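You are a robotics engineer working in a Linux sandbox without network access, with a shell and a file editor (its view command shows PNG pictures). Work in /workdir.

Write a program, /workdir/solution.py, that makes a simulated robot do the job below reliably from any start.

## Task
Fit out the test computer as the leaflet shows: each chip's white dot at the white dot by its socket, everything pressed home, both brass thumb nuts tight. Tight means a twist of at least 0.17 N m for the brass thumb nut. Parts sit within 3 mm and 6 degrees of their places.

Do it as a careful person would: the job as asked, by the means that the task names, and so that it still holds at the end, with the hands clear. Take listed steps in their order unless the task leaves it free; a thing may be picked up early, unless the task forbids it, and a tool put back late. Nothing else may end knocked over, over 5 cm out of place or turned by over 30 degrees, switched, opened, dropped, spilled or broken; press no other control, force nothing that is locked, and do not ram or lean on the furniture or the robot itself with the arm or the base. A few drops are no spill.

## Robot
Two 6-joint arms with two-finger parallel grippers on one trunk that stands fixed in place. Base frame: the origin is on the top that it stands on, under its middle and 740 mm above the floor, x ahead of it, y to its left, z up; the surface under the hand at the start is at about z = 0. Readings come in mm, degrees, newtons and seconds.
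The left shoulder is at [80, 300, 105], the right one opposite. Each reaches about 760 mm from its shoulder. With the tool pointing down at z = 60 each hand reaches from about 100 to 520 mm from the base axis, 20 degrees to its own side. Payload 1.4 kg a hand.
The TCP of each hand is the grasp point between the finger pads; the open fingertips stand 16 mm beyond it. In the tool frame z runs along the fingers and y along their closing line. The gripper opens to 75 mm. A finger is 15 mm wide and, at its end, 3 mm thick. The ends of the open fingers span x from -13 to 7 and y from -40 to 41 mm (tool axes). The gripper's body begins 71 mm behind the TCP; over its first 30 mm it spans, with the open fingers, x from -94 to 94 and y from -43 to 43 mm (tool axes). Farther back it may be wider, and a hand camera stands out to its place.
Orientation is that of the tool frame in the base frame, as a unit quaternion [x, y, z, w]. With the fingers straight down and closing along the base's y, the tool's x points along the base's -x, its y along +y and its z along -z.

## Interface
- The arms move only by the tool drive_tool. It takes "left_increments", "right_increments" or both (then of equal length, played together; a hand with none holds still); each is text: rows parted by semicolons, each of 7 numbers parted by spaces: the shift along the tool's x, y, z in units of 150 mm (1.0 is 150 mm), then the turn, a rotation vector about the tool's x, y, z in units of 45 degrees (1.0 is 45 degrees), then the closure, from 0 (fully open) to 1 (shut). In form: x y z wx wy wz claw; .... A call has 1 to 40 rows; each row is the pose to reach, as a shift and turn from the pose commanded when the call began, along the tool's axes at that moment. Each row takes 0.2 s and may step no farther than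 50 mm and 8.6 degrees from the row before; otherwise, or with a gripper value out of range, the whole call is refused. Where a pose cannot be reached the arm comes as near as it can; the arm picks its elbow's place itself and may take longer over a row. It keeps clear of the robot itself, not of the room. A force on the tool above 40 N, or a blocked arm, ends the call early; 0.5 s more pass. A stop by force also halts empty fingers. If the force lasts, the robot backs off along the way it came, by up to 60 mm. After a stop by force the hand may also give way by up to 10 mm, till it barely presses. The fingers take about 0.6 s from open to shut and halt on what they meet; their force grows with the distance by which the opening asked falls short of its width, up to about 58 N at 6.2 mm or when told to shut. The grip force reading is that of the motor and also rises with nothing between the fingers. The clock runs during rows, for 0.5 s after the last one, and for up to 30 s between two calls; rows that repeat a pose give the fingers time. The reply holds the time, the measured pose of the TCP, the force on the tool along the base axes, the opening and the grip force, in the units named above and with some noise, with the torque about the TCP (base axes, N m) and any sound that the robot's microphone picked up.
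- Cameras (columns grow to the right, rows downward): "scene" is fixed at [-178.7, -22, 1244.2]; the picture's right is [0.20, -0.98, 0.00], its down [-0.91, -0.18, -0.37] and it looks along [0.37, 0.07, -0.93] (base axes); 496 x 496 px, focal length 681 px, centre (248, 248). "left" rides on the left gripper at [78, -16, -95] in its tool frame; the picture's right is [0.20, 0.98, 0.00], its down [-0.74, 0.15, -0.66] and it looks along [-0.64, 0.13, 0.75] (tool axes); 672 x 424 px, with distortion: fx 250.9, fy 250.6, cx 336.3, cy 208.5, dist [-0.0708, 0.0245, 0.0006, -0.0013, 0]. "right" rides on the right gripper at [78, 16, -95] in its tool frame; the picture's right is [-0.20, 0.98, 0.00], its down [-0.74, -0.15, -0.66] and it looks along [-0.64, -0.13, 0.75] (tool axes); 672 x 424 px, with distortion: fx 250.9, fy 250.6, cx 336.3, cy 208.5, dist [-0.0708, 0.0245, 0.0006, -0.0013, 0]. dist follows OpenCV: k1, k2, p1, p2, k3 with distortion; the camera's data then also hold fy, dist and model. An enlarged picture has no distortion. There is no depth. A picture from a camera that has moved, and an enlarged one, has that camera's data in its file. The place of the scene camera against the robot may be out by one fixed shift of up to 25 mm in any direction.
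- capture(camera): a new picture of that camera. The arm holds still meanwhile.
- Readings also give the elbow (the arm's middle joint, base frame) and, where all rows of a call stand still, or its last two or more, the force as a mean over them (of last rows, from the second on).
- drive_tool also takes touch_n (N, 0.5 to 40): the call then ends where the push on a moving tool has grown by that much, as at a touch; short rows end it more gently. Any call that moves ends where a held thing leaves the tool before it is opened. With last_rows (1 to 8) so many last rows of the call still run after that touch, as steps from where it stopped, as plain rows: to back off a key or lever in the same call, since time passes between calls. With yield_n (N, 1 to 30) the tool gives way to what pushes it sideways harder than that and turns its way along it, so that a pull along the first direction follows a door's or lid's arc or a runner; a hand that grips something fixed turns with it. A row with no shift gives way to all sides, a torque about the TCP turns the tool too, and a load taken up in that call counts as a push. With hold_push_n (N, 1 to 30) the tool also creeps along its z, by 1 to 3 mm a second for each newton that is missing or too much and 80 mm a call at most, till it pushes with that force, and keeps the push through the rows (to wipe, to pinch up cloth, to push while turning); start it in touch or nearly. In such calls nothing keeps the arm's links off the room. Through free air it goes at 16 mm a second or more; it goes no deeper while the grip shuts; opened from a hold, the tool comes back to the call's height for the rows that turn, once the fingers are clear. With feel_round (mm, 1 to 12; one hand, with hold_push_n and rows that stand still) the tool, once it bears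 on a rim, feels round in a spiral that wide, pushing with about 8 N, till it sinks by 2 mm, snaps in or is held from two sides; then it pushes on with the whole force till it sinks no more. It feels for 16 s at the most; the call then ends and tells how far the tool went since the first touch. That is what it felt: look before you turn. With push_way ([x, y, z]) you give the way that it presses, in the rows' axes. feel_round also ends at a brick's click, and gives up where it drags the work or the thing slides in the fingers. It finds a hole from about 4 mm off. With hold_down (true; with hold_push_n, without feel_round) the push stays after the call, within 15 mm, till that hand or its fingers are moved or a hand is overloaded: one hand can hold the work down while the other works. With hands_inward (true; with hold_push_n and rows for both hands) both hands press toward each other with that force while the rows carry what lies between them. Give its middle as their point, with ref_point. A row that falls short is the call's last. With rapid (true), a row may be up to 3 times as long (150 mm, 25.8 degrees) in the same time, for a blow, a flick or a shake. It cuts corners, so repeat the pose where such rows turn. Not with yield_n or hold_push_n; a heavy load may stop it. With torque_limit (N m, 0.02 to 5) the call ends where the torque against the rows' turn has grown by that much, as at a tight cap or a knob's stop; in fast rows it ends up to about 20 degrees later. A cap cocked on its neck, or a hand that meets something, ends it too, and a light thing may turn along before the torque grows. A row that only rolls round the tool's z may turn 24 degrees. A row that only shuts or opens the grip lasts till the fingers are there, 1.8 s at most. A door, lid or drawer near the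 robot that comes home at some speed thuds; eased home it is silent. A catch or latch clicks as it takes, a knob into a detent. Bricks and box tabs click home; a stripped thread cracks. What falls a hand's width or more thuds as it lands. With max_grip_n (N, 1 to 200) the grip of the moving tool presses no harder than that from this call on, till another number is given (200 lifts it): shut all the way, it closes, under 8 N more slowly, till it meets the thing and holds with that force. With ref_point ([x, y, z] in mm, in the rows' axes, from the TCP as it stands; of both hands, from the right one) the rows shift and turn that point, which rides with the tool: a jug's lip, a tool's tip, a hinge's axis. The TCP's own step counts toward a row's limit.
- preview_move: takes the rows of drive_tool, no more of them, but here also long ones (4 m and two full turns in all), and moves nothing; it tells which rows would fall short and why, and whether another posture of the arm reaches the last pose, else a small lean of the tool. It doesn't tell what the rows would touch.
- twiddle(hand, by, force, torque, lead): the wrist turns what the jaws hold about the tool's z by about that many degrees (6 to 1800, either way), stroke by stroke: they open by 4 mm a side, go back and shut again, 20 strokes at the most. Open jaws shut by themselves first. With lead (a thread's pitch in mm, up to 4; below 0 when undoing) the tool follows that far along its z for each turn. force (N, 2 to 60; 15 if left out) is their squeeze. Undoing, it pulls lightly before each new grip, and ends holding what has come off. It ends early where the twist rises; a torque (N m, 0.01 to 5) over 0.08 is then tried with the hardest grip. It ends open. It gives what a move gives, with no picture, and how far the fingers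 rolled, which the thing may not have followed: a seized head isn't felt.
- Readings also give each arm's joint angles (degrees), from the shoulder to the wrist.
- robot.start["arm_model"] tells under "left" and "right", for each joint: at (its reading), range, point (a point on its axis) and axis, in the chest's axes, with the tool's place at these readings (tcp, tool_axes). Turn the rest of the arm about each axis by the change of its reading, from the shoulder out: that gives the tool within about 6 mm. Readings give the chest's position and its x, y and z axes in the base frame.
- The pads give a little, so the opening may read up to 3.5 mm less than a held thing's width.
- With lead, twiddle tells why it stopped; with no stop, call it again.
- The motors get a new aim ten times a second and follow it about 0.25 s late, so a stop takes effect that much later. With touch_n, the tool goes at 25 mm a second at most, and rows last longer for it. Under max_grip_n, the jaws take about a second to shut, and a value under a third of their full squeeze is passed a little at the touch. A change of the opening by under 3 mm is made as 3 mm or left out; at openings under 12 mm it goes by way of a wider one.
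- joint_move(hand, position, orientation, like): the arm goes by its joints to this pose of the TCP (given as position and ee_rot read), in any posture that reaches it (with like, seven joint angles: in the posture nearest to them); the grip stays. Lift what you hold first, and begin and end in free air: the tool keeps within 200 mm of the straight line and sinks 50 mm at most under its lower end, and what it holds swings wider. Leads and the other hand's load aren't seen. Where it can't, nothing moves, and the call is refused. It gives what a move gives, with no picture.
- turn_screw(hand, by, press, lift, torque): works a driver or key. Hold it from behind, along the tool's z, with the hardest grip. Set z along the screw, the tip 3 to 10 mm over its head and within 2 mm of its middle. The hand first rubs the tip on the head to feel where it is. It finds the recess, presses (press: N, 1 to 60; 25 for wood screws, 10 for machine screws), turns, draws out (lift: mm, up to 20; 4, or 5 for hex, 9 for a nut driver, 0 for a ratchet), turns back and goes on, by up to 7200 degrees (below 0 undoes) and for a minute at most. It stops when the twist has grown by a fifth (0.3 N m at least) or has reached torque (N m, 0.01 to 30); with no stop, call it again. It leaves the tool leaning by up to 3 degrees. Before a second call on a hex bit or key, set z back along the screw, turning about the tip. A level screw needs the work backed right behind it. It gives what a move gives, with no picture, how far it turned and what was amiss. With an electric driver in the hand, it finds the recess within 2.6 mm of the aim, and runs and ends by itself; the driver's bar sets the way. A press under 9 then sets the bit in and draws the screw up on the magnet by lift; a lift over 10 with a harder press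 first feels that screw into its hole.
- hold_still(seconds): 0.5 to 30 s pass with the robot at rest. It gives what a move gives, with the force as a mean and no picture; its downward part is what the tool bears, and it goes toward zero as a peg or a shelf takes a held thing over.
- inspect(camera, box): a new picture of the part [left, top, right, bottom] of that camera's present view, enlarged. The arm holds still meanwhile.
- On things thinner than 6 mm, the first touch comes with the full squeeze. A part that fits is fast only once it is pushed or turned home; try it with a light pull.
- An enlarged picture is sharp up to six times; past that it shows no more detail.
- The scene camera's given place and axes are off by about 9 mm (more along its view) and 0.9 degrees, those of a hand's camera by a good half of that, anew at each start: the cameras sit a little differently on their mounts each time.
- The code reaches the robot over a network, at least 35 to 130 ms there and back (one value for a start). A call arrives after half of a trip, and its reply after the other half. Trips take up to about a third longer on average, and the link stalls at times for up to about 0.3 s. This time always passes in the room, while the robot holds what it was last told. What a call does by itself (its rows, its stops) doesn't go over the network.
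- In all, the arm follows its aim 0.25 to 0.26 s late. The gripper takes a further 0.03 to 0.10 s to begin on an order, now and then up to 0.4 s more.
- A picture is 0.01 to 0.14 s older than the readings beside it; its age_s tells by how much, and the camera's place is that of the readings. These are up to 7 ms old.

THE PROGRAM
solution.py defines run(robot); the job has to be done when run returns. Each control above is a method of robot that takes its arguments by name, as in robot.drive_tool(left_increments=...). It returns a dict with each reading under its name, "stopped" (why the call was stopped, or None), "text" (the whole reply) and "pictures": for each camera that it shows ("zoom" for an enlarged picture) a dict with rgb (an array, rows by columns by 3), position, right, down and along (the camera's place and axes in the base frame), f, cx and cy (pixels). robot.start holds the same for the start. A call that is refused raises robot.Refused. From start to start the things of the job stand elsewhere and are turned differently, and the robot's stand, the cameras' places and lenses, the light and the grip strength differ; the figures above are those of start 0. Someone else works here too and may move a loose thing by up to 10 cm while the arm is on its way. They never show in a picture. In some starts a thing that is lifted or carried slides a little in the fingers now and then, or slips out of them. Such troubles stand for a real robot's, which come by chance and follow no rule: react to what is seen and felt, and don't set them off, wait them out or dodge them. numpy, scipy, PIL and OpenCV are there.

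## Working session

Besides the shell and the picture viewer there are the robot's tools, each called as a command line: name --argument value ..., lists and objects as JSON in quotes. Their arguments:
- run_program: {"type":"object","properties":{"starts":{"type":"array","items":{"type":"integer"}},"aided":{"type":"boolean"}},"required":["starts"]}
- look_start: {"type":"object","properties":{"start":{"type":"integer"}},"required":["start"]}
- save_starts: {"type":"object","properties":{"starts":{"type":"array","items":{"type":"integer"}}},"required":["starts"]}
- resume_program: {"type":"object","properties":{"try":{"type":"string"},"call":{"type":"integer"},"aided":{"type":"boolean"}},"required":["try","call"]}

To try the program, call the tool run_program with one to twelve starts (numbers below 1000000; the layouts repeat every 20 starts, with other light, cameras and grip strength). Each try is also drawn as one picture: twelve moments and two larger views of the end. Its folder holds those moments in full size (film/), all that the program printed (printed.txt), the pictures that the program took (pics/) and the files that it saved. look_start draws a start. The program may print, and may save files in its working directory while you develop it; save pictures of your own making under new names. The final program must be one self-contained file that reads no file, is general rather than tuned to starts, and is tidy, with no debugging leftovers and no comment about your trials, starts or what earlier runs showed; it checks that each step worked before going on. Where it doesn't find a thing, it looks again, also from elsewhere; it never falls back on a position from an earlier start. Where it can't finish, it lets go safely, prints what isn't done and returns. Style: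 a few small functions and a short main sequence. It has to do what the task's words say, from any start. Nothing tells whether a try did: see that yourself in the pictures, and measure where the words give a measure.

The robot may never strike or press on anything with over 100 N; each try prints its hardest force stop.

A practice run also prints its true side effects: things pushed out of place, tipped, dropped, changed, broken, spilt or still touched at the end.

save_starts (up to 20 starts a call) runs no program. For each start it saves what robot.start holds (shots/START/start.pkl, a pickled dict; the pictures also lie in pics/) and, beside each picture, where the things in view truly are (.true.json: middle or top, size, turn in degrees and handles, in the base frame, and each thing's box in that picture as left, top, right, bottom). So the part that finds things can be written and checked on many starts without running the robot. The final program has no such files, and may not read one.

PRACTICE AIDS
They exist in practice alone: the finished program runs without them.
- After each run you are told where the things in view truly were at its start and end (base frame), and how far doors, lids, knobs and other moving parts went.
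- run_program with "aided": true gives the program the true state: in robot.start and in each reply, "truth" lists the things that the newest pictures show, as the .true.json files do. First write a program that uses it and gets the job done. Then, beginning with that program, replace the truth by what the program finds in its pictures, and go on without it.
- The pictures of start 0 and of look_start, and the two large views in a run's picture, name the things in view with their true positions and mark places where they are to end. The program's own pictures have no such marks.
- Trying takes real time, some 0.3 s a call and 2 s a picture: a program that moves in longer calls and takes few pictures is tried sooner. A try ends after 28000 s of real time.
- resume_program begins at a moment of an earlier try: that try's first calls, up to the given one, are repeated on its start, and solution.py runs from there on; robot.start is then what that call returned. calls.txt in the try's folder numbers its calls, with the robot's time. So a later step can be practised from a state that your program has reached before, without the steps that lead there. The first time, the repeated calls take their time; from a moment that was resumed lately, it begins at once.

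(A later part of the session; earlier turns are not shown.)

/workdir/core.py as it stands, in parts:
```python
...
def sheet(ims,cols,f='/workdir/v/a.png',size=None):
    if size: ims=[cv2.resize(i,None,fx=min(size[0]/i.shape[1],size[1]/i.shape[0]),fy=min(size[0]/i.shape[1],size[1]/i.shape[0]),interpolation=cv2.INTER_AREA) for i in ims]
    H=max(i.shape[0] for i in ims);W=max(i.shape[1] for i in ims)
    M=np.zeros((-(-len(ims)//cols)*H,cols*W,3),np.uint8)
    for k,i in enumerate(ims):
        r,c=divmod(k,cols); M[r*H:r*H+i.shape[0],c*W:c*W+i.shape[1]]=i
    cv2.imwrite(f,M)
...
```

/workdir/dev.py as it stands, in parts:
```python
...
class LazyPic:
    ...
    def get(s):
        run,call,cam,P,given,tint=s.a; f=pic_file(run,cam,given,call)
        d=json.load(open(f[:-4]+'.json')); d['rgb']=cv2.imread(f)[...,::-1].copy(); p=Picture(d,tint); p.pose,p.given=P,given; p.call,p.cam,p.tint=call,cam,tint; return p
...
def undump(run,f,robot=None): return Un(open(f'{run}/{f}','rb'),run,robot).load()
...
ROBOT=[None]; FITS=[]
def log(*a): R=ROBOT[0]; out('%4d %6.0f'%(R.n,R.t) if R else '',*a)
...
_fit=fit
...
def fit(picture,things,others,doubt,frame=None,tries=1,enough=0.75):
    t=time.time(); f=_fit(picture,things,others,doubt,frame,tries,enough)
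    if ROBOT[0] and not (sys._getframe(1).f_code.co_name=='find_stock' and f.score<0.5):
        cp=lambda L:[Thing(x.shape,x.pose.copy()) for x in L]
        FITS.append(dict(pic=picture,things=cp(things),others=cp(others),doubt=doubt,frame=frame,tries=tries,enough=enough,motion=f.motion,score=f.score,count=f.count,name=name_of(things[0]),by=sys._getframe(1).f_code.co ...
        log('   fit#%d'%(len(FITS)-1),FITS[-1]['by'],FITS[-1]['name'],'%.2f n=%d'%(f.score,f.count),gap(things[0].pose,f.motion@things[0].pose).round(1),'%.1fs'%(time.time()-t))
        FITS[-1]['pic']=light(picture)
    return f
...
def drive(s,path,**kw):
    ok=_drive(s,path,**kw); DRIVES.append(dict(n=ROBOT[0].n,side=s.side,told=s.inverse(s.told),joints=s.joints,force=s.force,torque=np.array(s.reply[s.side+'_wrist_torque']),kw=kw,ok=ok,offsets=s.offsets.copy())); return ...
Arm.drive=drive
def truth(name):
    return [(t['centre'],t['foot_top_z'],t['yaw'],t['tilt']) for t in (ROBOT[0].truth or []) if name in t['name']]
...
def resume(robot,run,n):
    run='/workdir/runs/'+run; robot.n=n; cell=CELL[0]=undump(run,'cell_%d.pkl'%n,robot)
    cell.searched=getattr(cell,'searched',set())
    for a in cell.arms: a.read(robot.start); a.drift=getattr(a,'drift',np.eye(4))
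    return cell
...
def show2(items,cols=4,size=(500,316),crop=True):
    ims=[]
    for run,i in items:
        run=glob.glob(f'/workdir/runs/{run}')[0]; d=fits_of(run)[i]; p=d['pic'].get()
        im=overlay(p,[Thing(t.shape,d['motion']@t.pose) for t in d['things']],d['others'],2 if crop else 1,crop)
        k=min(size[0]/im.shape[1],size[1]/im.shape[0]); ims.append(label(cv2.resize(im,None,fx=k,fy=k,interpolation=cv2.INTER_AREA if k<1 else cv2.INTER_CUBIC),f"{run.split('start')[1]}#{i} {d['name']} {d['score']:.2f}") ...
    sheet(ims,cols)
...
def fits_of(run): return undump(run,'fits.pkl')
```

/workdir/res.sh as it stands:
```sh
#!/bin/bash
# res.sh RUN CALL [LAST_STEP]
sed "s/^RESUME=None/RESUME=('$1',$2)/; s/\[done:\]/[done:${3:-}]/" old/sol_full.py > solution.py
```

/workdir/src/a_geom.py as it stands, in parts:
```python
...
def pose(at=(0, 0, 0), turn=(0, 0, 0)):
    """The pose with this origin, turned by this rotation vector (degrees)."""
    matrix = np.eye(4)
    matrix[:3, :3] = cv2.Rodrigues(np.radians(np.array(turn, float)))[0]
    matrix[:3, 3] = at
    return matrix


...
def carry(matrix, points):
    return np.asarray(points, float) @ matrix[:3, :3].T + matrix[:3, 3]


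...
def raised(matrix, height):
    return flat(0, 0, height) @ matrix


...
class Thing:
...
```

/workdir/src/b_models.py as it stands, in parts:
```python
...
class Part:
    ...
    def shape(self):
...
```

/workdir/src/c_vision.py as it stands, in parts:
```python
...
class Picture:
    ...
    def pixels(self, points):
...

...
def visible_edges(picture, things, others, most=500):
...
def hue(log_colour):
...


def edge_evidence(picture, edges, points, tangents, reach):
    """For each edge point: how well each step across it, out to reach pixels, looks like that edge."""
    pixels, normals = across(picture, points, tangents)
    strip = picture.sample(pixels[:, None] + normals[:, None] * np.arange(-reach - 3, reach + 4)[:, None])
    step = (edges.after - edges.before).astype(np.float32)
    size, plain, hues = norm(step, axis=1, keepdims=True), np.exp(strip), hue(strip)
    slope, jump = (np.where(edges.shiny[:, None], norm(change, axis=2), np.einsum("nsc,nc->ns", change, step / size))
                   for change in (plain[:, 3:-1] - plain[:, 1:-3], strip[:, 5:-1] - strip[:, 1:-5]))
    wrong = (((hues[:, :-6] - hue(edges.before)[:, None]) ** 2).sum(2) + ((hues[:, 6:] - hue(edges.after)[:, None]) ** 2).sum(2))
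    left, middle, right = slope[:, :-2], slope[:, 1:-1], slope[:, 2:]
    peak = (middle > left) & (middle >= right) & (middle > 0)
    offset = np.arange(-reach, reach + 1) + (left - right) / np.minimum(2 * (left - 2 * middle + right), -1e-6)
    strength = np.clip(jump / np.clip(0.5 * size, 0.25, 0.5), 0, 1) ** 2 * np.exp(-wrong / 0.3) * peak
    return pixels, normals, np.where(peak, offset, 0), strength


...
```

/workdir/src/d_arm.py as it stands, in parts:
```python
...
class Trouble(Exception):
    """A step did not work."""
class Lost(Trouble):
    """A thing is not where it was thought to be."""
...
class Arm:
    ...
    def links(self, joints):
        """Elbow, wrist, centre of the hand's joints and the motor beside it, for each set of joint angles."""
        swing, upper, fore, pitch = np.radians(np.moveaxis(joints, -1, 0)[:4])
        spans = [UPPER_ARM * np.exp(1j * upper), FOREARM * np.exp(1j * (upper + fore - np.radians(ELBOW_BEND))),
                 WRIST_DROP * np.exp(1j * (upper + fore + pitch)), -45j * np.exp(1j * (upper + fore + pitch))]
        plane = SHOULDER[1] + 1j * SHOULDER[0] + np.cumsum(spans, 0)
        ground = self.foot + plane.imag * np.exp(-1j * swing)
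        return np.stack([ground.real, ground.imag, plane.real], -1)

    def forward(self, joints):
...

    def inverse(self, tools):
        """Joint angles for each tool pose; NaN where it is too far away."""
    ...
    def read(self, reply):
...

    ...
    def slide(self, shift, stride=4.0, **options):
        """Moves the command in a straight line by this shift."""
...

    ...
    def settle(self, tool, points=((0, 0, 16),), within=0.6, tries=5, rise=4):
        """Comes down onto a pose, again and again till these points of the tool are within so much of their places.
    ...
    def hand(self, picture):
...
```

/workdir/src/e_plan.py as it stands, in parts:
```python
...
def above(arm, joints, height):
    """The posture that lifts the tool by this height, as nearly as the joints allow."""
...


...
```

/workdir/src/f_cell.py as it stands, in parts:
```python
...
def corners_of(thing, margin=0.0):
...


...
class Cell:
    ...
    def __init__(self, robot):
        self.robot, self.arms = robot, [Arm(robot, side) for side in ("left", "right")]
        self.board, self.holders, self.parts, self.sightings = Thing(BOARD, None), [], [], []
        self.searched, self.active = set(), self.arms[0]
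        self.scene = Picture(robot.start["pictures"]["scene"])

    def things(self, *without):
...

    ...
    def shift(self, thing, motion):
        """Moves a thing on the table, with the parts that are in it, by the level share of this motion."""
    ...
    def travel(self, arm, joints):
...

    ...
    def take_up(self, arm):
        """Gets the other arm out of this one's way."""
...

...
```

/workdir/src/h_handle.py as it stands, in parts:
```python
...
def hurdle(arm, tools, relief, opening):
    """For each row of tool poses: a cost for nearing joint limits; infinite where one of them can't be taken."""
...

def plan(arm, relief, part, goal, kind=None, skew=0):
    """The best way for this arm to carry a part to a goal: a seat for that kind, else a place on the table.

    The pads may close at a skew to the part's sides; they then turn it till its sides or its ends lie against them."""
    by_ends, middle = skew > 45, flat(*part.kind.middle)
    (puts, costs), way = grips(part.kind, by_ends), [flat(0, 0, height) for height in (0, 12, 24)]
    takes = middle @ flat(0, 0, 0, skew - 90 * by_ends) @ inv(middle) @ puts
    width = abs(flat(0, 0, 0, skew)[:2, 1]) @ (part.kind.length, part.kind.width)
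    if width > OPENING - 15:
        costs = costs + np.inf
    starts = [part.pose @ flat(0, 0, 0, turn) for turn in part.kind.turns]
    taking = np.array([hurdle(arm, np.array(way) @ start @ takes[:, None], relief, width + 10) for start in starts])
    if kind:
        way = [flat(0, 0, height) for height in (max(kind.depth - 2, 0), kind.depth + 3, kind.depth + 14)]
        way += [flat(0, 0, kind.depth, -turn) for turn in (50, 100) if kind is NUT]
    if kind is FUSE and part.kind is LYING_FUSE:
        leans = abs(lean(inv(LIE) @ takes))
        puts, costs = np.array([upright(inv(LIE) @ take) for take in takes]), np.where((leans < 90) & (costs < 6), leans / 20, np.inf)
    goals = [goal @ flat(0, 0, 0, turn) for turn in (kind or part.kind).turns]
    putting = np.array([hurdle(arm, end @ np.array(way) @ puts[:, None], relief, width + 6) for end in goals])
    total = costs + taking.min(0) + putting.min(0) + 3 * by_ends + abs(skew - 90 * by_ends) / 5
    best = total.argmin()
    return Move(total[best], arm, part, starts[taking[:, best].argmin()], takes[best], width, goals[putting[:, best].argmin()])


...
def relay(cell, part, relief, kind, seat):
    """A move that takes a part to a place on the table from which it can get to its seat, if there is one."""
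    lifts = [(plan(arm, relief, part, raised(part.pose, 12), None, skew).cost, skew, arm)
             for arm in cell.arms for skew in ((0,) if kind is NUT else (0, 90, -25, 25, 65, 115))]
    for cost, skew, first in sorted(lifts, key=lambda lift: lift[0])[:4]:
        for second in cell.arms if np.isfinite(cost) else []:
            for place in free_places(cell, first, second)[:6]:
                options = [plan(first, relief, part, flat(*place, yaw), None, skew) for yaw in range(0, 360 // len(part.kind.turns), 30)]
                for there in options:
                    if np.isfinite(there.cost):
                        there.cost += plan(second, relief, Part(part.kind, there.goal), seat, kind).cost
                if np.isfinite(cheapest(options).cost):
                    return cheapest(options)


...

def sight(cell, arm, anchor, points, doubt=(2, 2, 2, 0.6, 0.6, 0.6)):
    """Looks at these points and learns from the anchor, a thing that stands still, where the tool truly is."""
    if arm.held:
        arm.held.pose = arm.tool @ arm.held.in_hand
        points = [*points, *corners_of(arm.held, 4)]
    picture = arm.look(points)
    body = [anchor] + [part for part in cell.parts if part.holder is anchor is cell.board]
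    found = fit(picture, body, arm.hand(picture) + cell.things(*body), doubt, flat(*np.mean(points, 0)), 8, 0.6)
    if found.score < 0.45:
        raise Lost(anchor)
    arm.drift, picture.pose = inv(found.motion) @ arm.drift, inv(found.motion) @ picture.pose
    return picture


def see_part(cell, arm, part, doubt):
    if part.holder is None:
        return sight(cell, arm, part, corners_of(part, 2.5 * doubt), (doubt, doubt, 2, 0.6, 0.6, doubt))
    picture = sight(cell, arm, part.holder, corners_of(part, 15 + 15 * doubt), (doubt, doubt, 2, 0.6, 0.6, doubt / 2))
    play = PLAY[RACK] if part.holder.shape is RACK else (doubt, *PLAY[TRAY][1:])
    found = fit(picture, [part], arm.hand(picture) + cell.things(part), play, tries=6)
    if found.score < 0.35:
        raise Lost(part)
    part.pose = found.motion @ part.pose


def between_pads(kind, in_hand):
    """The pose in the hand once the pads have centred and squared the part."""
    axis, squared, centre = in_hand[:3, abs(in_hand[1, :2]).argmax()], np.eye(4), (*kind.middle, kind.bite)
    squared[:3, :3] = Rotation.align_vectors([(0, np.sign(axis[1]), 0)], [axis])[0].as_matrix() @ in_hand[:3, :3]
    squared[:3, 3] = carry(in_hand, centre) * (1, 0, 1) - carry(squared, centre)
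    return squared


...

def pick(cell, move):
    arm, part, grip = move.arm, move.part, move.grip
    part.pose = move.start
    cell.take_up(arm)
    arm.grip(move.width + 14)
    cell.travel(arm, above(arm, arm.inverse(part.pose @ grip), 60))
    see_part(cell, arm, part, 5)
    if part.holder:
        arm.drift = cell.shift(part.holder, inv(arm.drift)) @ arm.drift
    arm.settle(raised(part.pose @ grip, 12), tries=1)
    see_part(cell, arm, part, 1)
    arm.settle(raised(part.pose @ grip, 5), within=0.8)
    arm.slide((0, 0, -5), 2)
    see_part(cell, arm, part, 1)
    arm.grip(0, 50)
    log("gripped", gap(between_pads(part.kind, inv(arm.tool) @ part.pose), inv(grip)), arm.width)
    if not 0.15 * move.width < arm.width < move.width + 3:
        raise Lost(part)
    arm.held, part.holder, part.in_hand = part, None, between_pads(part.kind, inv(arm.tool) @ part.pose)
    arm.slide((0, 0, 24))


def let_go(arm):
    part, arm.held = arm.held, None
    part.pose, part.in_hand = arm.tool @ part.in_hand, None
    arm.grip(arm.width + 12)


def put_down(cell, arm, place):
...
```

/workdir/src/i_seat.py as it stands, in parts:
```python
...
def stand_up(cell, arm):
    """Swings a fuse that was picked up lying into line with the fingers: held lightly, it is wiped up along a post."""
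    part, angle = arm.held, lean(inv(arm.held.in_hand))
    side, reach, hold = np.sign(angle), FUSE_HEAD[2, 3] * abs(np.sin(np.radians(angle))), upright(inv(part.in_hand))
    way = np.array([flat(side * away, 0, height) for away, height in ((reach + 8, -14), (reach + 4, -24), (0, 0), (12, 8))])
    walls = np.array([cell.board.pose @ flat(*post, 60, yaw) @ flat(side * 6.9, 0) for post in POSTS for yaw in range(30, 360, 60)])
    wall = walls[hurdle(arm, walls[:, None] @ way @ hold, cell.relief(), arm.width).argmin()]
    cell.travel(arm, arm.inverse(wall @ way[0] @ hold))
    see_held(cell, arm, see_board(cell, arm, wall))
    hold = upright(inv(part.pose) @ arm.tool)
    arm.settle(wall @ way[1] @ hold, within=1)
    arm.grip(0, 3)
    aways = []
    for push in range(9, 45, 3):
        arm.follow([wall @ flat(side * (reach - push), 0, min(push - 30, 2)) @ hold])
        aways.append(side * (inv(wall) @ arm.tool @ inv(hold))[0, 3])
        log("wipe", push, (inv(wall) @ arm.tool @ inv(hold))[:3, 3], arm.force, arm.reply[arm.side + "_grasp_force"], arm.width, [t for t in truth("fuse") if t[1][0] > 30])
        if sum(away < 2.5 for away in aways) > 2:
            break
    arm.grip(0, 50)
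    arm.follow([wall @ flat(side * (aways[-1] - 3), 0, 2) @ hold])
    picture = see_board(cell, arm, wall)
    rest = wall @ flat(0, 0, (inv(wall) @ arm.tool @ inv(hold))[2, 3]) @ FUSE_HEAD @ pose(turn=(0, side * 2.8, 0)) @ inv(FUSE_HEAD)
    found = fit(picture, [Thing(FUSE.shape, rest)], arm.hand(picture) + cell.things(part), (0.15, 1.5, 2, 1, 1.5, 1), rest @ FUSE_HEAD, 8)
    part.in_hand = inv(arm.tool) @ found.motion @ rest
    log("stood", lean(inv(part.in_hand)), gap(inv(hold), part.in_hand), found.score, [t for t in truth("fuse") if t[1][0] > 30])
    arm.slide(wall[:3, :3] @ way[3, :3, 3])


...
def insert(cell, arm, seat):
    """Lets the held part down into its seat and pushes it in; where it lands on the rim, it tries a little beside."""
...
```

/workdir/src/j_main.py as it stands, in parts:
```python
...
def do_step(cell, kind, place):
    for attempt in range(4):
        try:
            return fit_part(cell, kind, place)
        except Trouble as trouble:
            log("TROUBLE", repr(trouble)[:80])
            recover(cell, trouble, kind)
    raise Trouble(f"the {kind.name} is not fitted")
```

View /workdir/runs/044_start1/film.png

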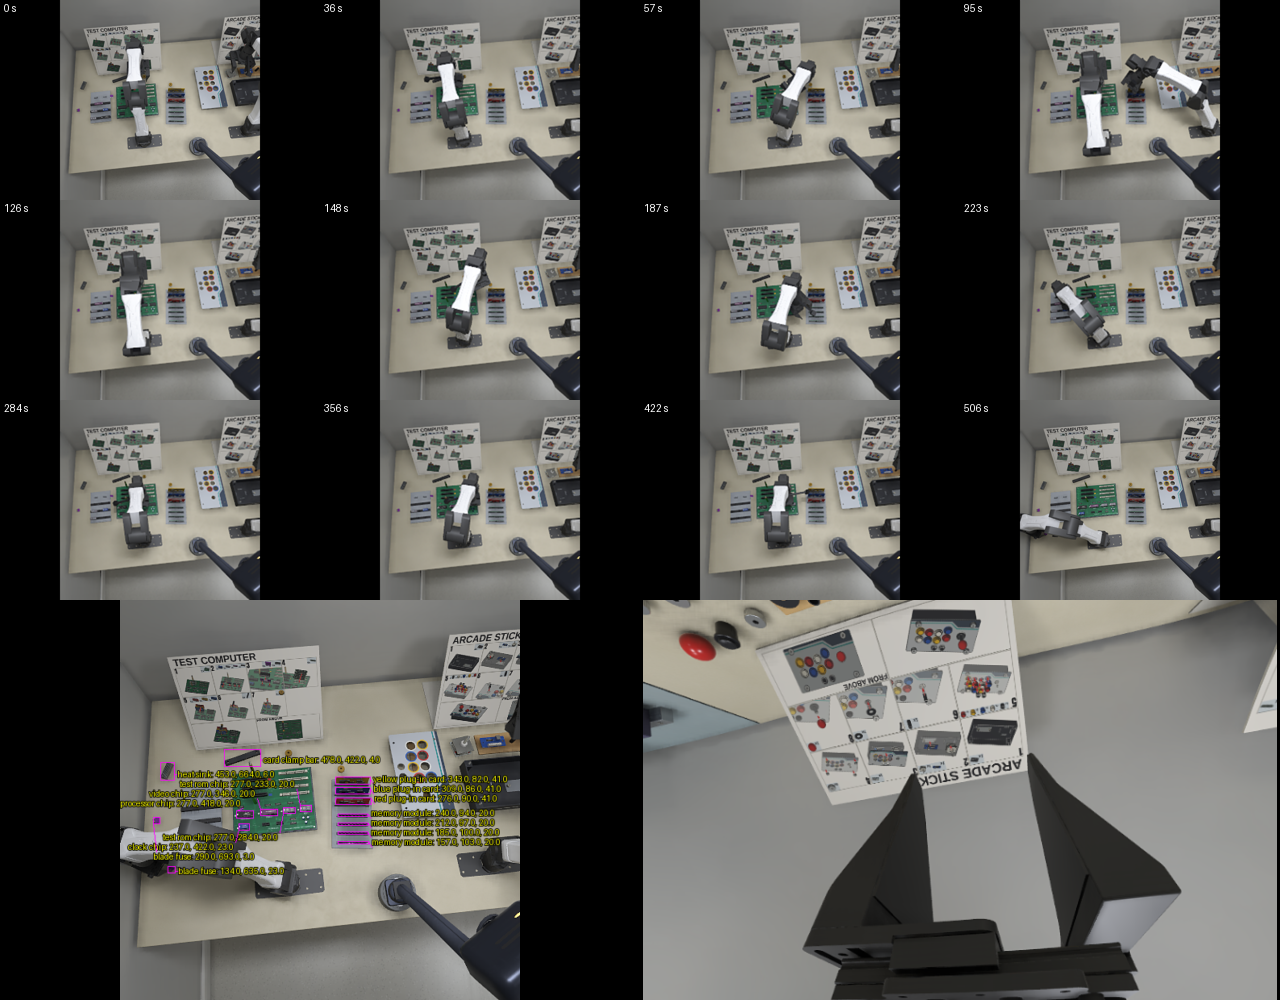

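```bash
cd /workdir && python - <<'E'
def sub(f,*pairs):
    s=open('src/'+f).read()
    for a,b in zip(pairs[::2],pairs[1::2]):
        assert a in s,(f,a)
        s=s.replace(a,b)
    open('src/'+f,'w').write(s)
open('ed.py','w').write('''def sub(f,*pairs):
    s=open('/workdir/src/'+f).read()
    for a,b in zip(pairs[::2],pairs[1::2]):
        assert a in s,(f,a)
        s=s.replace(a,b)
    open('/workdir/src/'+f,'w').write(s)
def swap(f,start,end,new):
    s=open('/workdir/src/'+f).read(); a=s.index(start); b=s.index(end,a) if end else len(s)
    open('/workdir/src/'+f,'w').write(s[:a]+new+s[b:])
''')
from ed import *
sub('d_arm.py',"-45j * np.exp","-65j * np.exp")
sub('i_seat.py',"@ FUSE_HEAD @ pose(turn=(0, side * 2.8, 0)) @ inv(FUSE_HEAD)\n","\n","(0.15, 1.5, 2, 1, 1.5, 1)","(0.15, 1.5, 2, 1, 1, 1)","[2, 3]) \n","[2, 3])\n")
sub('h_handle.py',"(max(kind.depth - 2, 0), kind.depth + 3, kind.depth + 14)","(0, kind.depth + 3, kind.depth + 14)",
"def plan(arm, relief, part, goal, kind=None, skew=0):","def plan(cell, arm, relief, part, goal, kind=None, skew=0):",
"plan(arm, relief,","plan(cell, arm, relief,","plan(first, relief","plan(cell, first, relief","plan(second, relief","plan(cell, second, relief",
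"    best = total.argmin()\n","    total += 3 * cell.setbacks * cell.chance.random(len(total))\n    best = total.argmin()\n")
sub('f_cell.py',"self.searched, self.active = set(), self.arms[0]","self.searched, self.active, self.setbacks, self.chance = set(), self.arms[0], 0, np.random.default_rng(0)")
sub('j_main.py',"for attempt in range(4):","for cell.setbacks in range(4):")
swap('h_handle.py',"def see_part(","def between_pads(",'''def see_part(cell, arm, part, doubt):
    if part.holder is None:
        return sight(cell, arm, part, corners_of(part, 2.5 * doubt), (doubt, doubt, 2, 0.6, 0.6, doubt), 0.4)
    picture = sight(cell, arm, part.holder, corners_of(part, 15 + 15 * doubt), (doubt, doubt, 2, 0.6, 0.6, doubt / 2))
    play = PLAY[RACK] if part.holder.shape is RACK else (doubt, *PLAY[TRAY][1:])
    found = fit(picture, [part], arm.hand(picture) + cell.things(part), play, tries=6)
    if found.score > 0.35:
        part.pose = found.motion @ part.pose
    elif part.holder.shape is TRAY:
        raise Lost(part)


''')
sub('h_handle.py',"doubt=(2, 2, 2, 0.6, 0.6, 0.6)):","doubt=(2, 2, 2, 0.6, 0.6, 0.6), least=0.45):","8, 0.6)\n    if found.score < 0.45:","8, 0.65 if anchor is cell.board else 0.85)\n    if found.score < least:")
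swap('h_handle.py',"def pick(","def let_go(",'''def pick(cell, move):
    arm, part, grip = move.arm, move.part, move.grip
    part.pose = move.start
    cell.take_up(arm)
    way, relief = np.array([[raised(part.pose @ grip, height) for height in (0, 12, 24)]]), cell.relief(part)
    arm.grip(move.width + next((play - 4 for play in (32, 24) if hurdle(arm, way, relief, move.width + play)[0] < np.inf), 14))
    cell.travel(arm, above(arm, arm.inverse(part.pose @ grip), 60))
    see_part(cell, arm, part, 5)
    if part.holder:
        arm.drift = cell.shift(part.holder, inv(arm.drift)) @ arm.drift
    arm.settle(raised(part.pose @ grip, 12), tries=1)
    with contextlib.suppress(Lost):
        see_part(cell, arm, part, 1)
    arm.settle(raised(part.pose @ grip, 5), within=0.8)
    arm.slide((0, 0, -5), 2)
    with contextlib.suppress(Lost):
        see_part(cell, arm, part, 1)
    if norm(gap(arm.tool, part.pose @ grip)[:3]) > 6:
        raise Trouble(f"the fingers do not get round the {part.kind.name}")
    arm.grip(0, 50)
    log("gripped", gap(between_pads(part.kind, inv(arm.tool) @ part.pose), inv(grip)), arm.width)
    if not 0.15 * move.width < arm.width < move.width + 3:
        raise Lost(part)
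    arm.held, part.holder, part.in_hand = part, None, between_pads(part.kind, inv(arm.tool) @ part.pose)
    arm.slide((0, 0, 24))


''')
s=open('dev.py').read()
s=s.replace("cell.searched=getattr(cell,'searched',set())","cell.searched=getattr(cell,'searched',set()); cell.setbacks=0; cell.chance=np.random.default_rng(0)")
open('dev.py','w').write(s)
E
cat feas.py; ./res.sh 044_start13 531
```

```text
from dev import *
import sys
G['log']=lambda *a:None
def tilt(move): return turn_of(flat(0,0,0,90-heading(move.grip[:,1]))@move.grip@pose(turn=(0,180,0)))[1]
for run in sorted(sum([glob.glob(f'runs/{a}') for a in sys.argv[1:]],[])):
    f=sorted(glob.glob(run+'/cell_*.pkl'),key=lambda f:int(f.split('_')[-1][:-4]))
    cell=undump(run,os.path.basename(f[1 if '040' in run else 0])); o=[]; t=time.time(); cell.active=cell.arms[0]
    for kind,place in SEATS[:int(os.environ.get('N',18))]:
        seat=cell.board.pose@place; s=kind.name[:3]+':'
        try:
            for k in range(3):
                move,direct=choose(cell,kind,seat); s+=f"{move.arm.side[0]}{move.cost:.0f}/{tilt(move):.0f}{'*' if abs(move.grip[1,1])<.99 else ''}"
                if direct: break
                s+='>'; move.part.pose=move.goal; move.part.holder=None
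            p=move.part; p.kind=kind; p.pose=move.goal; p.holder=cell.board
        except (Trouble,ValueError) as e: s+='FAIL'
        o.append(s)
    print(run[5:],' '.join(o),'%.0fs'%(time.time()-t),flush=True)
```

resume_program --try "runs/044_start13" --call 531 --aided true

```text
start 13: the program ran to its end; ended at 1058 s after 13 calls; force stops 0; side effects: pc card is still touched; picture: runs/046_start13/film.png
truly, at the start (base frame, mm): card clamp bar middle [467.0, 111.0, 4.0], turned 20.0 degrees; processor chip middle [244.0, 211.0, 16.0], turned -86.0 degrees; video chip middle [331.0, 257.0, 16.0], turned 94.0 degrees; test rom chip middle [239.0, 284.0, 16.0], turned 94.0 degrees; test rom chip middle [285.0, 280.0, 16.0], turned -86.0 degrees; clock chip middle [289.0, 212.0, 18.0], turned -86.0 degrees; heat sink middle [474.0, 253.0, 6.0], turned -95.0 degrees; blade fuse middle [256.0, 391.0, 3.0], turned -31.0 degrees; blade fuse middle [164.0, 208.0, 3.0], turned -29.0 degrees; memory module middle [159.0, -190.0, 20.0], turned -86.0 degrees; memory module middle [187.0, -188.0, 20.0], turned -86.0 degrees; memory module middle [215.0, -186.0, 20.0], turned -86.0 degrees; memory module middle [242.0, -184.0, 20.0], turned -86.0 degrees; blue plug-in card middle [312.0, -179.0, 41.0], turned -86.0 degrees; yellow plug-in card middle [346.0, -177.0, 41.0], turned -86.0 degrees; red plug-in card middle [278.0, -181.0, 41.0], turned -86.0 degrees
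truly, at the end (base frame, mm): card clamp bar middle [467.0, 111.0, 4.0], turned 20.0 degrees; processor chip middle [277.0, 118.0, 20.0], turned -90.0 degrees; video chip middle [277.0, 46.0, 20.0], turned -90.0 degrees; test rom chip middle [277.0, -67.0, 20.0], turned -90.0 degrees; test rom chip middle [277.0, -16.0, 20.0], turned -90.0 degrees; clock chip middle [237.0, 122.0, 23.0], turned -90.0 degrees; heat sink middle [277.0, 46.0, 29.0], turned 90.0 degrees; blade fuse middle [239.0, 14.0, 26.0], turned -90.0 degrees; blade fuse middle [239.0, 56.0, 26.0], turned 90.0 degrees; memory module middle [328.0, -38.0, 29.0], turned -90.0 degrees; memory module middle [352.0, -38.0, 29.0], turned -90.0 degrees; blue plug-in card middle [312.0, -179.0, 41.0], turned -86.0 degrees; yellow plug-in card middle [346.0, -177.0, 41.0], turned -86.0 degrees; red plug-in card middle [385.0, 84.0, 64.0], turned -90.0 degrees; brass thumb nut middle [462.0, -31.0, 7.0], turned -172.0 degrees; brass thumb nut middle [424.0, -152.0, 7.0], turned -21.0 degrees
steps done 12
/dev.py", line 113, in harness
    try: body(R)
         ~~~~^^^
  File "solution.py", line 10, in body
    log('STEP',k,kind.name); do_step(cell,kind,place); checkpoint(); done=k+1
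                             ~~~~~~~^^^^^^^^^^^^^^^^^
  File "/workdir/all.py", line 1587, in do_step
  File "/workdir/all.py", line 1569, in recover
  File "/workdir/all.py", line 1584, in do_step
  File "/workdir/all.py", line 1556, in fit_part
  File "/workdir/all.py", line 1437, in insert
  File "/workdir/all.py", line 1422, in line_up
  File "/workdir/all.py", line 651, in settle
  File "/workdir/all.py", line 583, in aim
  File "/workdir/all.py", line 520, in reachable
core.Trouble: a place is out of reach

calls 544 robot s 1057 real 11 (in calls 8) cpu 3
```

```bash
cd /workdir && python summ.py '046_*' | cut -c1-420
```

```text
== 046_start13
531 #12 red R t-20 SLID. !!@544 Trouble('a place is out of reach')
```

```bash
cd /workdir && sed 's/  */ /g' runs/046_start13/log.txt | cut -c1-150 | head -18; python -c "
from dev import *
show2([('046_start13',i) for i in (3,5,8)],cols=3,size=(640,400),crop=False)"
```

```text
 531 0 STEP 12 red card
 531 0 MOVE red card right True 3.4124574516083124 [ 270.96 -191.44 7.49 0.67 -0.66 -86.79] tilt -20.000000000000018 [ 0.02 -0. 67.43]
 534 1040 fit#0 sight RACK 0.90 n=247 [ 1.9 -0.9 -1.9 -0.2 0. -0.4] 0.1s
 534 1040 fit#1 see_part red card 0.09 n=107 [-0. -0. -0. 0. -0.3 0. ] 0.2s
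 536 1042 fit#2 sight RACK 0.88 n=386 [-1.1 0.9 -0.2 0.1 -0.1 0.3] 0.1s
 536 1042 fit#3 see_part red card 0.28 n=186 [-0. 0. -0. 0. -0.3 0.1] 0.2s
 540 1048 fit#4 sight RACK 0.86 n=439 [-0.1 0.2 0.1 0. -0. -0. ] 0.1s
 540 1048 fit#5 see_part red card 0.27 n=171 [ 0.1 -0.2 -0. 0. -0.5 0.2] 0.3s
 541 1052 gripped [ 0.72 0. -0.31 -0. 0.21 -0. ] 0.8
 544 1057 fit#6 sight BOARD 0.87 n=410 [ 1.6 1.4 0.2 0.5 -0.1 0.2] 0.2s
 544 1057 fit#7 see_held red card 0.22 n=104 [-0.1 -0. -0.1 -0. -2. -0.7] 0.2s
 544 1057 fit#8 see_held red card 0.46 n=120 [-0.5 4.2 -5.3 5.4 -0.8 0.6] 0.5s
 544 1057 SLID 0.21534149085856227 0.45637947555668035
 544 1057 miss [ 0.11 -3.88 -3.18 -5.14 0.88 -0.7 ] in hand [ 0. 0. -0. 0. -0. -0.]
 544 1057 TROUBLE Trouble('a place is out of reach')
 544 1057 Traceback (most recent call last):
 File "/workdir/dev.py", line 113, in harness
 try: body(R)
```

View /workdir/v/a.png

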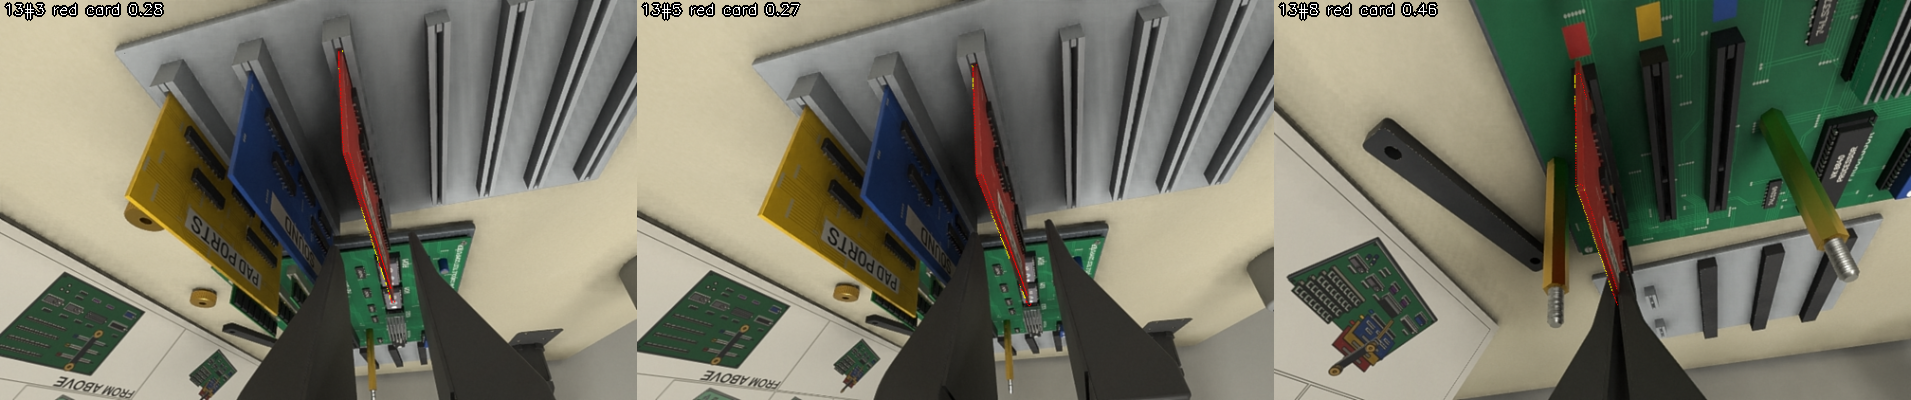

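```bash
cd /workdir && python - <<'E'
from dev import *
F=fits_of('/workdir/runs/046_start13'); ims=[]
for i in (5,7):
    d=F[i]; p=d['pic'].get(); T=[Thing(t.shape,d['motion']@t.pose) for t in d['things']]
    im=cv2.resize(p.rgb[...,::-1],None,fx=3,fy=3,interpolation=cv2.INTER_CUBIC); raw=im.copy()
    e=visible_edges(p,T,d['others'],1500); px,n,off,st=edge_evidence(p,e,e.points,e.tangents,1)
    for (u,v),g in zip(px,st.max(1)): cv2.circle(im,(int((u+.5)*3),int((v+.5)*3)),1,(0,255,0) if g>.2 else (255,128,0),-1)
    q=p.pixels(carry(T[0].pose,T[0].shape.corners[0])); a=np.maximum((q.min(0)-20)*3,0).astype(int); b=((q.max(0)+20)*3).astype(int)
    ims+=[x[a[1]:b[1],a[0]:b[0]] for x in (raw,im)]; print(p.f,p.size)
sheet(ims,4,size=(420,900))
E
```

```text
309.6 [672 422]
373.0 [672 422]
```

View /workdir/v/a.png

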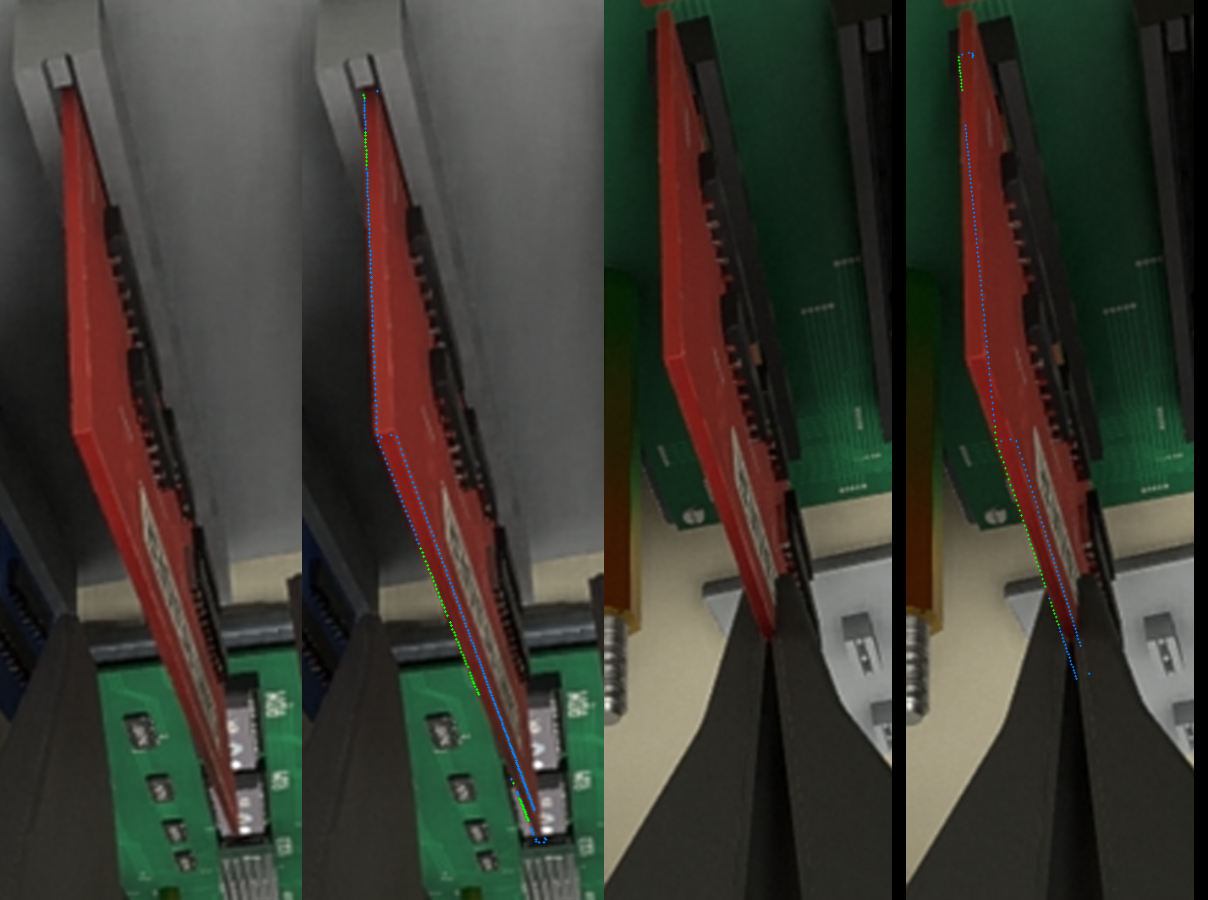

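```bash
cd /workdir && python - <<'E'
from ed import *
sub('c_vision.py',"""    step = (edges.after - edges.before).astype(np.float32)
""","""    step = (edges.after - edges.before).astype(np.float32)
    step = hue(step) + (step - hue(step)) / (1 + (norm(hue(step), axis=1, keepdims=True) / 0.6) ** 4)
""")
s=open('dev.py').read()
s=s.replace("offsets=s.offsets.copy())); return ok","offsets=s.offsets.copy())); held_truth(s); return ok")
s=s.replace("def truth(name):","""LASTH=[None]
def held_truth(a):
    p=a.held
    if not p or not ROBOT[0].truth: LASTH[0]=None; return
    P=a.forward(a.joints+a.offsets); c=carry(P@p.in_hand,(p.kind.shape.bounds[:,0].min(0)+p.kind.shape.bounds[:,1].max(0))/2)
    T=[t for t in ROBOT[0].truth if p.kind.name.split()[0].lower() in t['name'] and norm(t['centre']-c)<40 and 'holder' not in t['name'] and 'rack' not in t['name']]
    if T:
        t=min(T,key=lambda t:norm(t['centre']-c)); log('      held',(t['centre']-c).round(0),'tilt',t['tilt'],'est %.0f'%np.degrees(np.arccos((P@p.in_hand)[2,2])),'w',a.width,'F',a.force)
def truth(name):""")
open('dev.py','w').write(s)
E
python - <<'E'
import sys; sys.path.insert(0,'/workdir')
from dev import *
import dev,collections
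# score change on logged fits
for run in ('044_start13','044_start5','046_start13'):
    F=fits_of('/workdir/runs/'+run); R=collections.defaultdict(list)
    for i,d in enumerate(F):
        if d['by'] in ('sight','see_part','see_held','see_seated') and (d['name']!='BOARD' or i%5==0) and d['doubt'][0]!=2 or d['name']=='BOARD' and i%9==0 and d['by']=='sight':
            r=dev._fit(d['pic'].get(),d['things'],d['others'],d['doubt'],d['frame'],min(d['tries'],3),.6)
            T=d['things'][0].pose; R[d['name']].append((d['score'],r.score,norm(gap(d['motion']@T,r.motion@T)[:3])))
    print(run,'; '.join(f"{k} {len(v)} {np.mean(v,0).round(2)}" for k,v in R.items()))
E
```

```text
044_start13 TRAY 15 [0.88 0.88 0.  ]; processor 8 [0.94 0.94 0.  ]; video chip 7 [0.9  0.92 0.02]; ROM 15 [0.9 0.9 0. ]; BOARD 8 [0.83 0.84 0.09]; clock chip 8 [0.69 0.73 0.06]; fuse 16 [0.75 0.8  0.47]; heat sink 11 [0.77 0.77 0.  ]; RACK 16 [0.94 0.94 0.  ]; memory module 33 [0.68 0.68 0.05]; red card 4 [0.18 0.43 0.08]
044_start5 TRAY 15 [0.86 0.86 0.  ]; processor 10 [0.89 0.89 0.01]; video chip 8 [0.88 0.89 0.03]; BOARD 7 [0.73 0.76 0.15]; ROM 14 [0.88 0.88 0.01]; clock chip 7 [0.71 0.74 0.04]; fuse 20 [0.58 0.62 0.21]
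046_start13 RACK 3 [0.88 0.88 0.  ]; red card 4 [0.21 0.41 0.28]
```

resume_program --try "runs/044_start13" --call 531 --aided true

```text
start 13: the program ran to its end; ended at 1135 s after 53 calls; force stops 0; side effects: pc card is still touched; picture: runs/047_start13/film.png
truly, at the start (base frame, mm): card clamp bar middle [467.0, 111.0, 4.0], turned 20.0 degrees; processor chip middle [244.0, 211.0, 16.0], turned -86.0 degrees; video chip middle [331.0, 257.0, 16.0], turned 94.0 degrees; test rom chip middle [239.0, 284.0, 16.0], turned 94.0 degrees; test rom chip middle [285.0, 280.0, 16.0], turned -86.0 degrees; clock chip middle [289.0, 212.0, 18.0], turned -86.0 degrees; heat sink middle [474.0, 253.0, 6.0], turned -95.0 degrees; blade fuse middle [256.0, 391.0, 3.0], turned -31.0 degrees; blade fuse middle [164.0, 208.0, 3.0], turned -29.0 degrees; memory module middle [159.0, -190.0, 20.0], turned -86.0 degrees; memory module middle [187.0, -188.0, 20.0], turned -86.0 degrees; memory module middle [215.0, -186.0, 20.0], turned -86.0 degrees; memory module middle [242.0, -184.0, 20.0], turned -86.0 degrees; blue plug-in card middle [312.0, -179.0, 41.0], turned -86.0 degrees; yellow plug-in card middle [346.0, -177.0, 41.0], turned -86.0 degrees; red plug-in card middle [278.0, -181.0, 41.0], turned -86.0 degrees
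truly, at the end (base frame, mm): card clamp bar middle [467.0, 111.0, 4.0], turned 20.0 degrees; processor chip middle [277.0, 118.0, 20.0], turned -90.0 degrees; video chip middle [277.0, 46.0, 20.0], turned -90.0 degrees; test rom chip middle [277.0, -67.0, 20.0], turned -90.0 degrees; test rom chip middle [277.0, -16.0, 20.0], turned -90.0 degrees; clock chip middle [237.0, 122.0, 23.0], turned -90.0 degrees; heat sink middle [277.0, 46.0, 29.0], turned 90.0 degrees; blade fuse middle [239.0, 14.0, 26.0], turned -90.0 degrees; blade fuse middle [239.0, 56.0, 26.0], turned 90.0 degrees; memory module middle [328.0, -38.0, 29.0], turned -90.0 degrees; memory module middle [352.0, -38.0, 29.0], turned -90.0 degrees; blue plug-in card middle [312.0, -179.0, 41.0], turned -86.0 degrees; yellow plug-in card middle [346.0, -177.0, 41.0], turned -86.0 degrees; red plug-in card middle [385.0, 86.0, 64.0], turned -90.0 degrees; brass thumb nut middle [424.0, -152.0, 7.0], turned -21.0 degrees; test computer board middle [315.0, 30.0, 51.0], turned -90.0 degrees
steps done 12
Traceback (most recent call last):
  File "/workdir/dev.py", line 121, in harness
    try: body(R)
         ~~~~^^^
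  File "solution.py", line 10, in body
    log('STEP',k,kind.name); do_step(cell,kind,place); checkpoint(); done=k+1
                             ~~~~~~~^^^^^^^^^^^^^^^^^
  File "/workdir/all.py", line 1588, in do_step
  File "/workdir/all.py", line 1570, in recover
  File "/workdir/all.py", line 1585, in do_step
  File "/workdir/all.py", line 1557, in fit_part
  File "/workdir/all.py", line 1438, in insert
  File "/workdir/all.py", line 1424, in line_up
core.Trouble: the red card can't be lined up

calls 584 robot s 1134 real 62 (in calls 53) cpu 8
```

```bash
cd /workdir && python summ.py '047_*' | cut -c1-420; sed 's/  */ /g' runs/047_start13/log.txt | cut -c1-150 | sed -n 8,22p
```

```text
== 047_start13
531 #12 red R t-20....... !!@584 Trouble("the red card can't be lined up")
 539 1046 fit#5 see_part red card 0.36 n=170 [-0. 0.1 0. 0. -0.1 0. ] 0.2s
 540 1049 gripped [ 0.74 0. 0.44 -0. 0.15 -0. ] 0.8
 541 1052 held [ 8. 11. 1.] tilt 1 est 1 w 0.8 F [ 0.4 1.3 -1.6]
 542 1055 held [-1. 11. -1.] tilt 1 est 0 w 0.8 F [-4. -5.9 -4.2]
 543 1055 fit#6 sight BOARD 0.89 n=414 [ 0.9 0.9 -0.1 0.5 -0.1 0.2] 0.2s
 543 1055 fit#7 see_held red card 0.72 n=125 [-0.8 0. -0.1 0.1 0. 0. ] 0.2s
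 543 1055 fit#8 see_held red card 0.73 n=122 [-0.6 0.3 -1.1 -0.1 0.1 -0.1] 0.4s
 543 1055 miss [ 2.69 3.48 -6.32 0.56 -0.28 -0.13] in hand [-0.78 0.01 -0.14 0.11 0.02 0.05]
 544 1058 held [-1. 11. -1.] tilt 0 est 0 w 0.8 F [ 0.6 0.9 -1. ]
 545 1060 held [-1. 11. -2.] tilt 0 est 0 w 0.8 F [3.5 3.3 1.7]
 546 1062 held [ 0. 11. -1.] tilt 0 est 0 w 0.8 F [3. 2.9 0.8]
 547 1064 held [-0. 11. -1.] tilt 0 est 0 w 0.8 F [3.6 3.2 0.4]
 548 1066 held [-1. 11. -1.] tilt 0 est 1 w 0.8 F [2.3 1.5 0.3]
 549 1066 fit#9 sight BOARD 0.91 n=504 [ 0.5 0. -0.3 0. -0. -0. ] 0.2s
 549 1066 fit#10 see_held red card 0.71 n=121 [-0.5 0. -0.3 0.3 -0.1 0.1] 0.2s
```

```bash
cd /workdir && grep miss runs/047_start13/log.txt | sed 's/  */ /g' | cut -c1-70; python - <<'E'
from dev import *
run='runs/047_start13'; D=undump(run,'drives.pkl'); c=undump(run,'cell.pkl'); a=c.arms[1]; print(a.limits.T, a.offsets, a.lag)
for d in D:
    if 541<d['n']<556: print(d['n'],d['told'],d['joints']-d['told'],(a.forward(d['joints'])-a.forward(d['told']))[:3,3],d['force'])
E
```

```text
 543 1055 miss [ 2.69 3.48 -6.32 0.56 -0.28 -0.13] in hand [-0.78 0.01
 549 1066 miss [-0.47 -1.19 -4.36 -0.46 0.29 -0.08] in hand [-0.54 0. 
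 555 1078 miss [-0.74 0.52 -0.31 0.08 0.05 -0.08] in hand [-0.69 0.1 -
 561 1089 miss [ 0.66 -0.01 2.4 0.04 -0.42 0.14] in hand [-0.32 0.03 -
 567 1100 miss [ 1.01 -0.51 -0.31 -0.17 -0.13 -0.18] in hand [-0.45 0.
 573 1112 miss [ 1.92 0.13 0.79 -0.06 -0.27 -0.18] in hand [-0.33 0.05
 579 1123 miss [-0.8 1.3 0.46 0.23 0.13 0.26] in hand [-0.49 0.09 -0.2
[[-148.  -88.    2.  -88.    2. -118.]
 [ 173.  118.  175.   88.  178.  118.]] [ 1.33  0.15  0.56  2.33 -1.86  2.65] [ 0.19 -0.05 -0.53  0.09  0.29  0.09]
542 [-49.03  50.9   34.17  76.73 104.82  36.96] [ 0.11 -1.12  2.78 -1.3   0.09  0.36] [-0.83 -2.39 -3.2 ] [-4.  -5.9 -4.2]
544 [-48.79  48.98  39.3   72.87 105.11  37.11] [ 0.08  0.43 -0.46  0.65  0.26  0.21] [-0.8  -0.95 -1.8 ] [ 0.6  0.9 -1. ]
545 [-48.89  48.99  39.49  72.52 104.91  37.03] [ 0.11  0.46  0.19 -0.02  0.4   0.04] [-0.46 -0.24 -4.71] [3.5 3.3 1.7]
546 [-48.95  48.97  39.18  72.78 104.75  37.09] [-0.02  0.41 -0.13  0.24 -0.06  0.12] [-0.35 -0.46 -3.03] [3.  2.9 0.8]
547 [-48.9   49.    39.25  72.73 104.96  37.07] [ 0.01  0.19  0.78 -0.26  0.03  0.28] [-0.66 -0.97 -5.3 ] [3.6 3.2 0.4]
548 [-48.89  49.14  38.73  73.01 104.99  36.97] [ 0.04  0.55 -1.    0.75  0.18  0.24] [-0.09 -0.01 -0.18] [2.3 1.5 0.3]
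550 [-48.88  49.53  38.6   73.13 104.93  36.93] [ 0.01  1.08 -1.1   0.77  0.18  0.23] [-0.1   0.28 -4.24] [ 2.8  1.8 -0.6]
551 [-48.87  49.14  39.01  72.92 104.9   36.93] [-0.02  0.3  -0.02  0.02  0.12 -0.04] [-0.48  0.34 -2.42] [4.5 4.2 1.5]
552 [-48.85  49.46  38.52  73.29 104.92  37.09] [ 0.01  0.69 -0.13  0.2   0.22  0.25] [-0.58 -0.   -5.3 ] [3.5 2.7 1.2]
553 [-48.86  49.35  38.39  73.32 104.87  36.98] [ 0.07  0.28  0.56 -0.14  0.21  0.06] [-0.71 -0.83 -5.02] [3.9 4.6 1.3]
554 [-48.9   49.55  37.93  73.54 104.86  37.05] [0.06 0.37 0.22 0.07 0.11 0.12] [-0.34 -0.88 -4.26] [1.8 2.5 0.4]
```

```bash
cd /workdir && python - <<'E'
from dev import *
rows=[]
for run in glob.glob('runs/04[4-7]_*'):
    D=undump(run,'drives.pkl'); c=undump(run,'cell.pkl')
    for p,d in zip(D,D[1:]):
        if p['side']!=d['side'] or not d['ok']: continue
        a=c.arms[d['side']=='right']; A,B=a.forward(p['told']),a.forward(d['told']); dz=B[2,3]-A[2,3]
        if norm((B-A)[:2,3])<.05 and (dz>20 or -5.1<dz<-4.9):
            r=abs(complex(*a.links(d['told'])[2][:2])-a.foot)
            rows.append(np.r_[r,dz,d['told']-p['told'],d['joints']-d['told'],(a.forward(d['joints'])-B)[2,3]])
R=np.array(rows); print(len(R))
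for lo,hi in ((100,220),(220,280),(280,340),(340,400),(400,460),(460,600)):
    for up in (1,0):
        S=R[(R[:,0]>lo)&(R[:,0]<hi)&((R[:,1]>0)==up)]
        if len(S): print(lo,hi,'up' if up else 'dn',len(S),'dq',S[:,3:6].mean(0).round(1),'err',S[:,9:12].mean(0),'sd',S[:,9:12].std(0),'z %.1f %.1f'%(S[:,14].mean(),S[:,14].std()))
E
```

```text
190
100 220 up 28 dq [-2.1 -4.6  6.8] err [ 0.19  0.32 -0.23] sd [0.24 0.13 0.21] z -1.9 0.7
100 220 dn 14 dq [ 0.5  0.9 -1.4] err [-0.3  -0.35  0.5 ] sd [0.3  0.19 0.4 ] z 2.0 1.0
220 280 up 50 dq [-1.8 -4.5  6.3] err [ 0.21  0.41 -0.33] sd [0.2  0.23 0.2 ] z -2.5 0.8
220 280 dn 18 dq [ 0.5  0.8 -1.2] err [-0.35 -0.22  0.36] sd [0.2  0.16 0.22] z 2.3 0.9
280 340 up 19 dq [-1.9 -3.8  5.7] err [ 0.34  0.35 -0.25] sd [0.17 0.23 0.15] z -2.9 0.6
280 340 dn 9 dq [ 0.4  0.7 -1.1] err [-0.55 -0.13  0.31] sd [0.29 0.31 0.34] z 3.3 1.7
340 400 up 20 dq [-1.5 -4.   5.5] err [ 0.41  0.45 -0.36] sd [0.35 0.4  0.48] z -4.1 3.0
340 400 dn 7 dq [ 0.4  0.7 -1. ] err [-0.45 -0.14  0.25] sd [0.17 0.25 0.22] z 2.8 0.6
400 460 up 17 dq [-1.  -4.3  5.3] err [ 0.2   0.31 -0.21] sd [0.26 0.27 0.2 ] z -2.5 1.8
400 460 dn 6 dq [ 0.4  0.6 -1. ] err [-0.97 -0.51  1.18] sd [0.56 0.57 1.18] z 9.6 6.7
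460 600 up 2 dq [ 0.5 -7.2  6.7] err [-0.5   0.86 -0.58] sd [0.34 0.52 0.38] z 0.0 0.3
```

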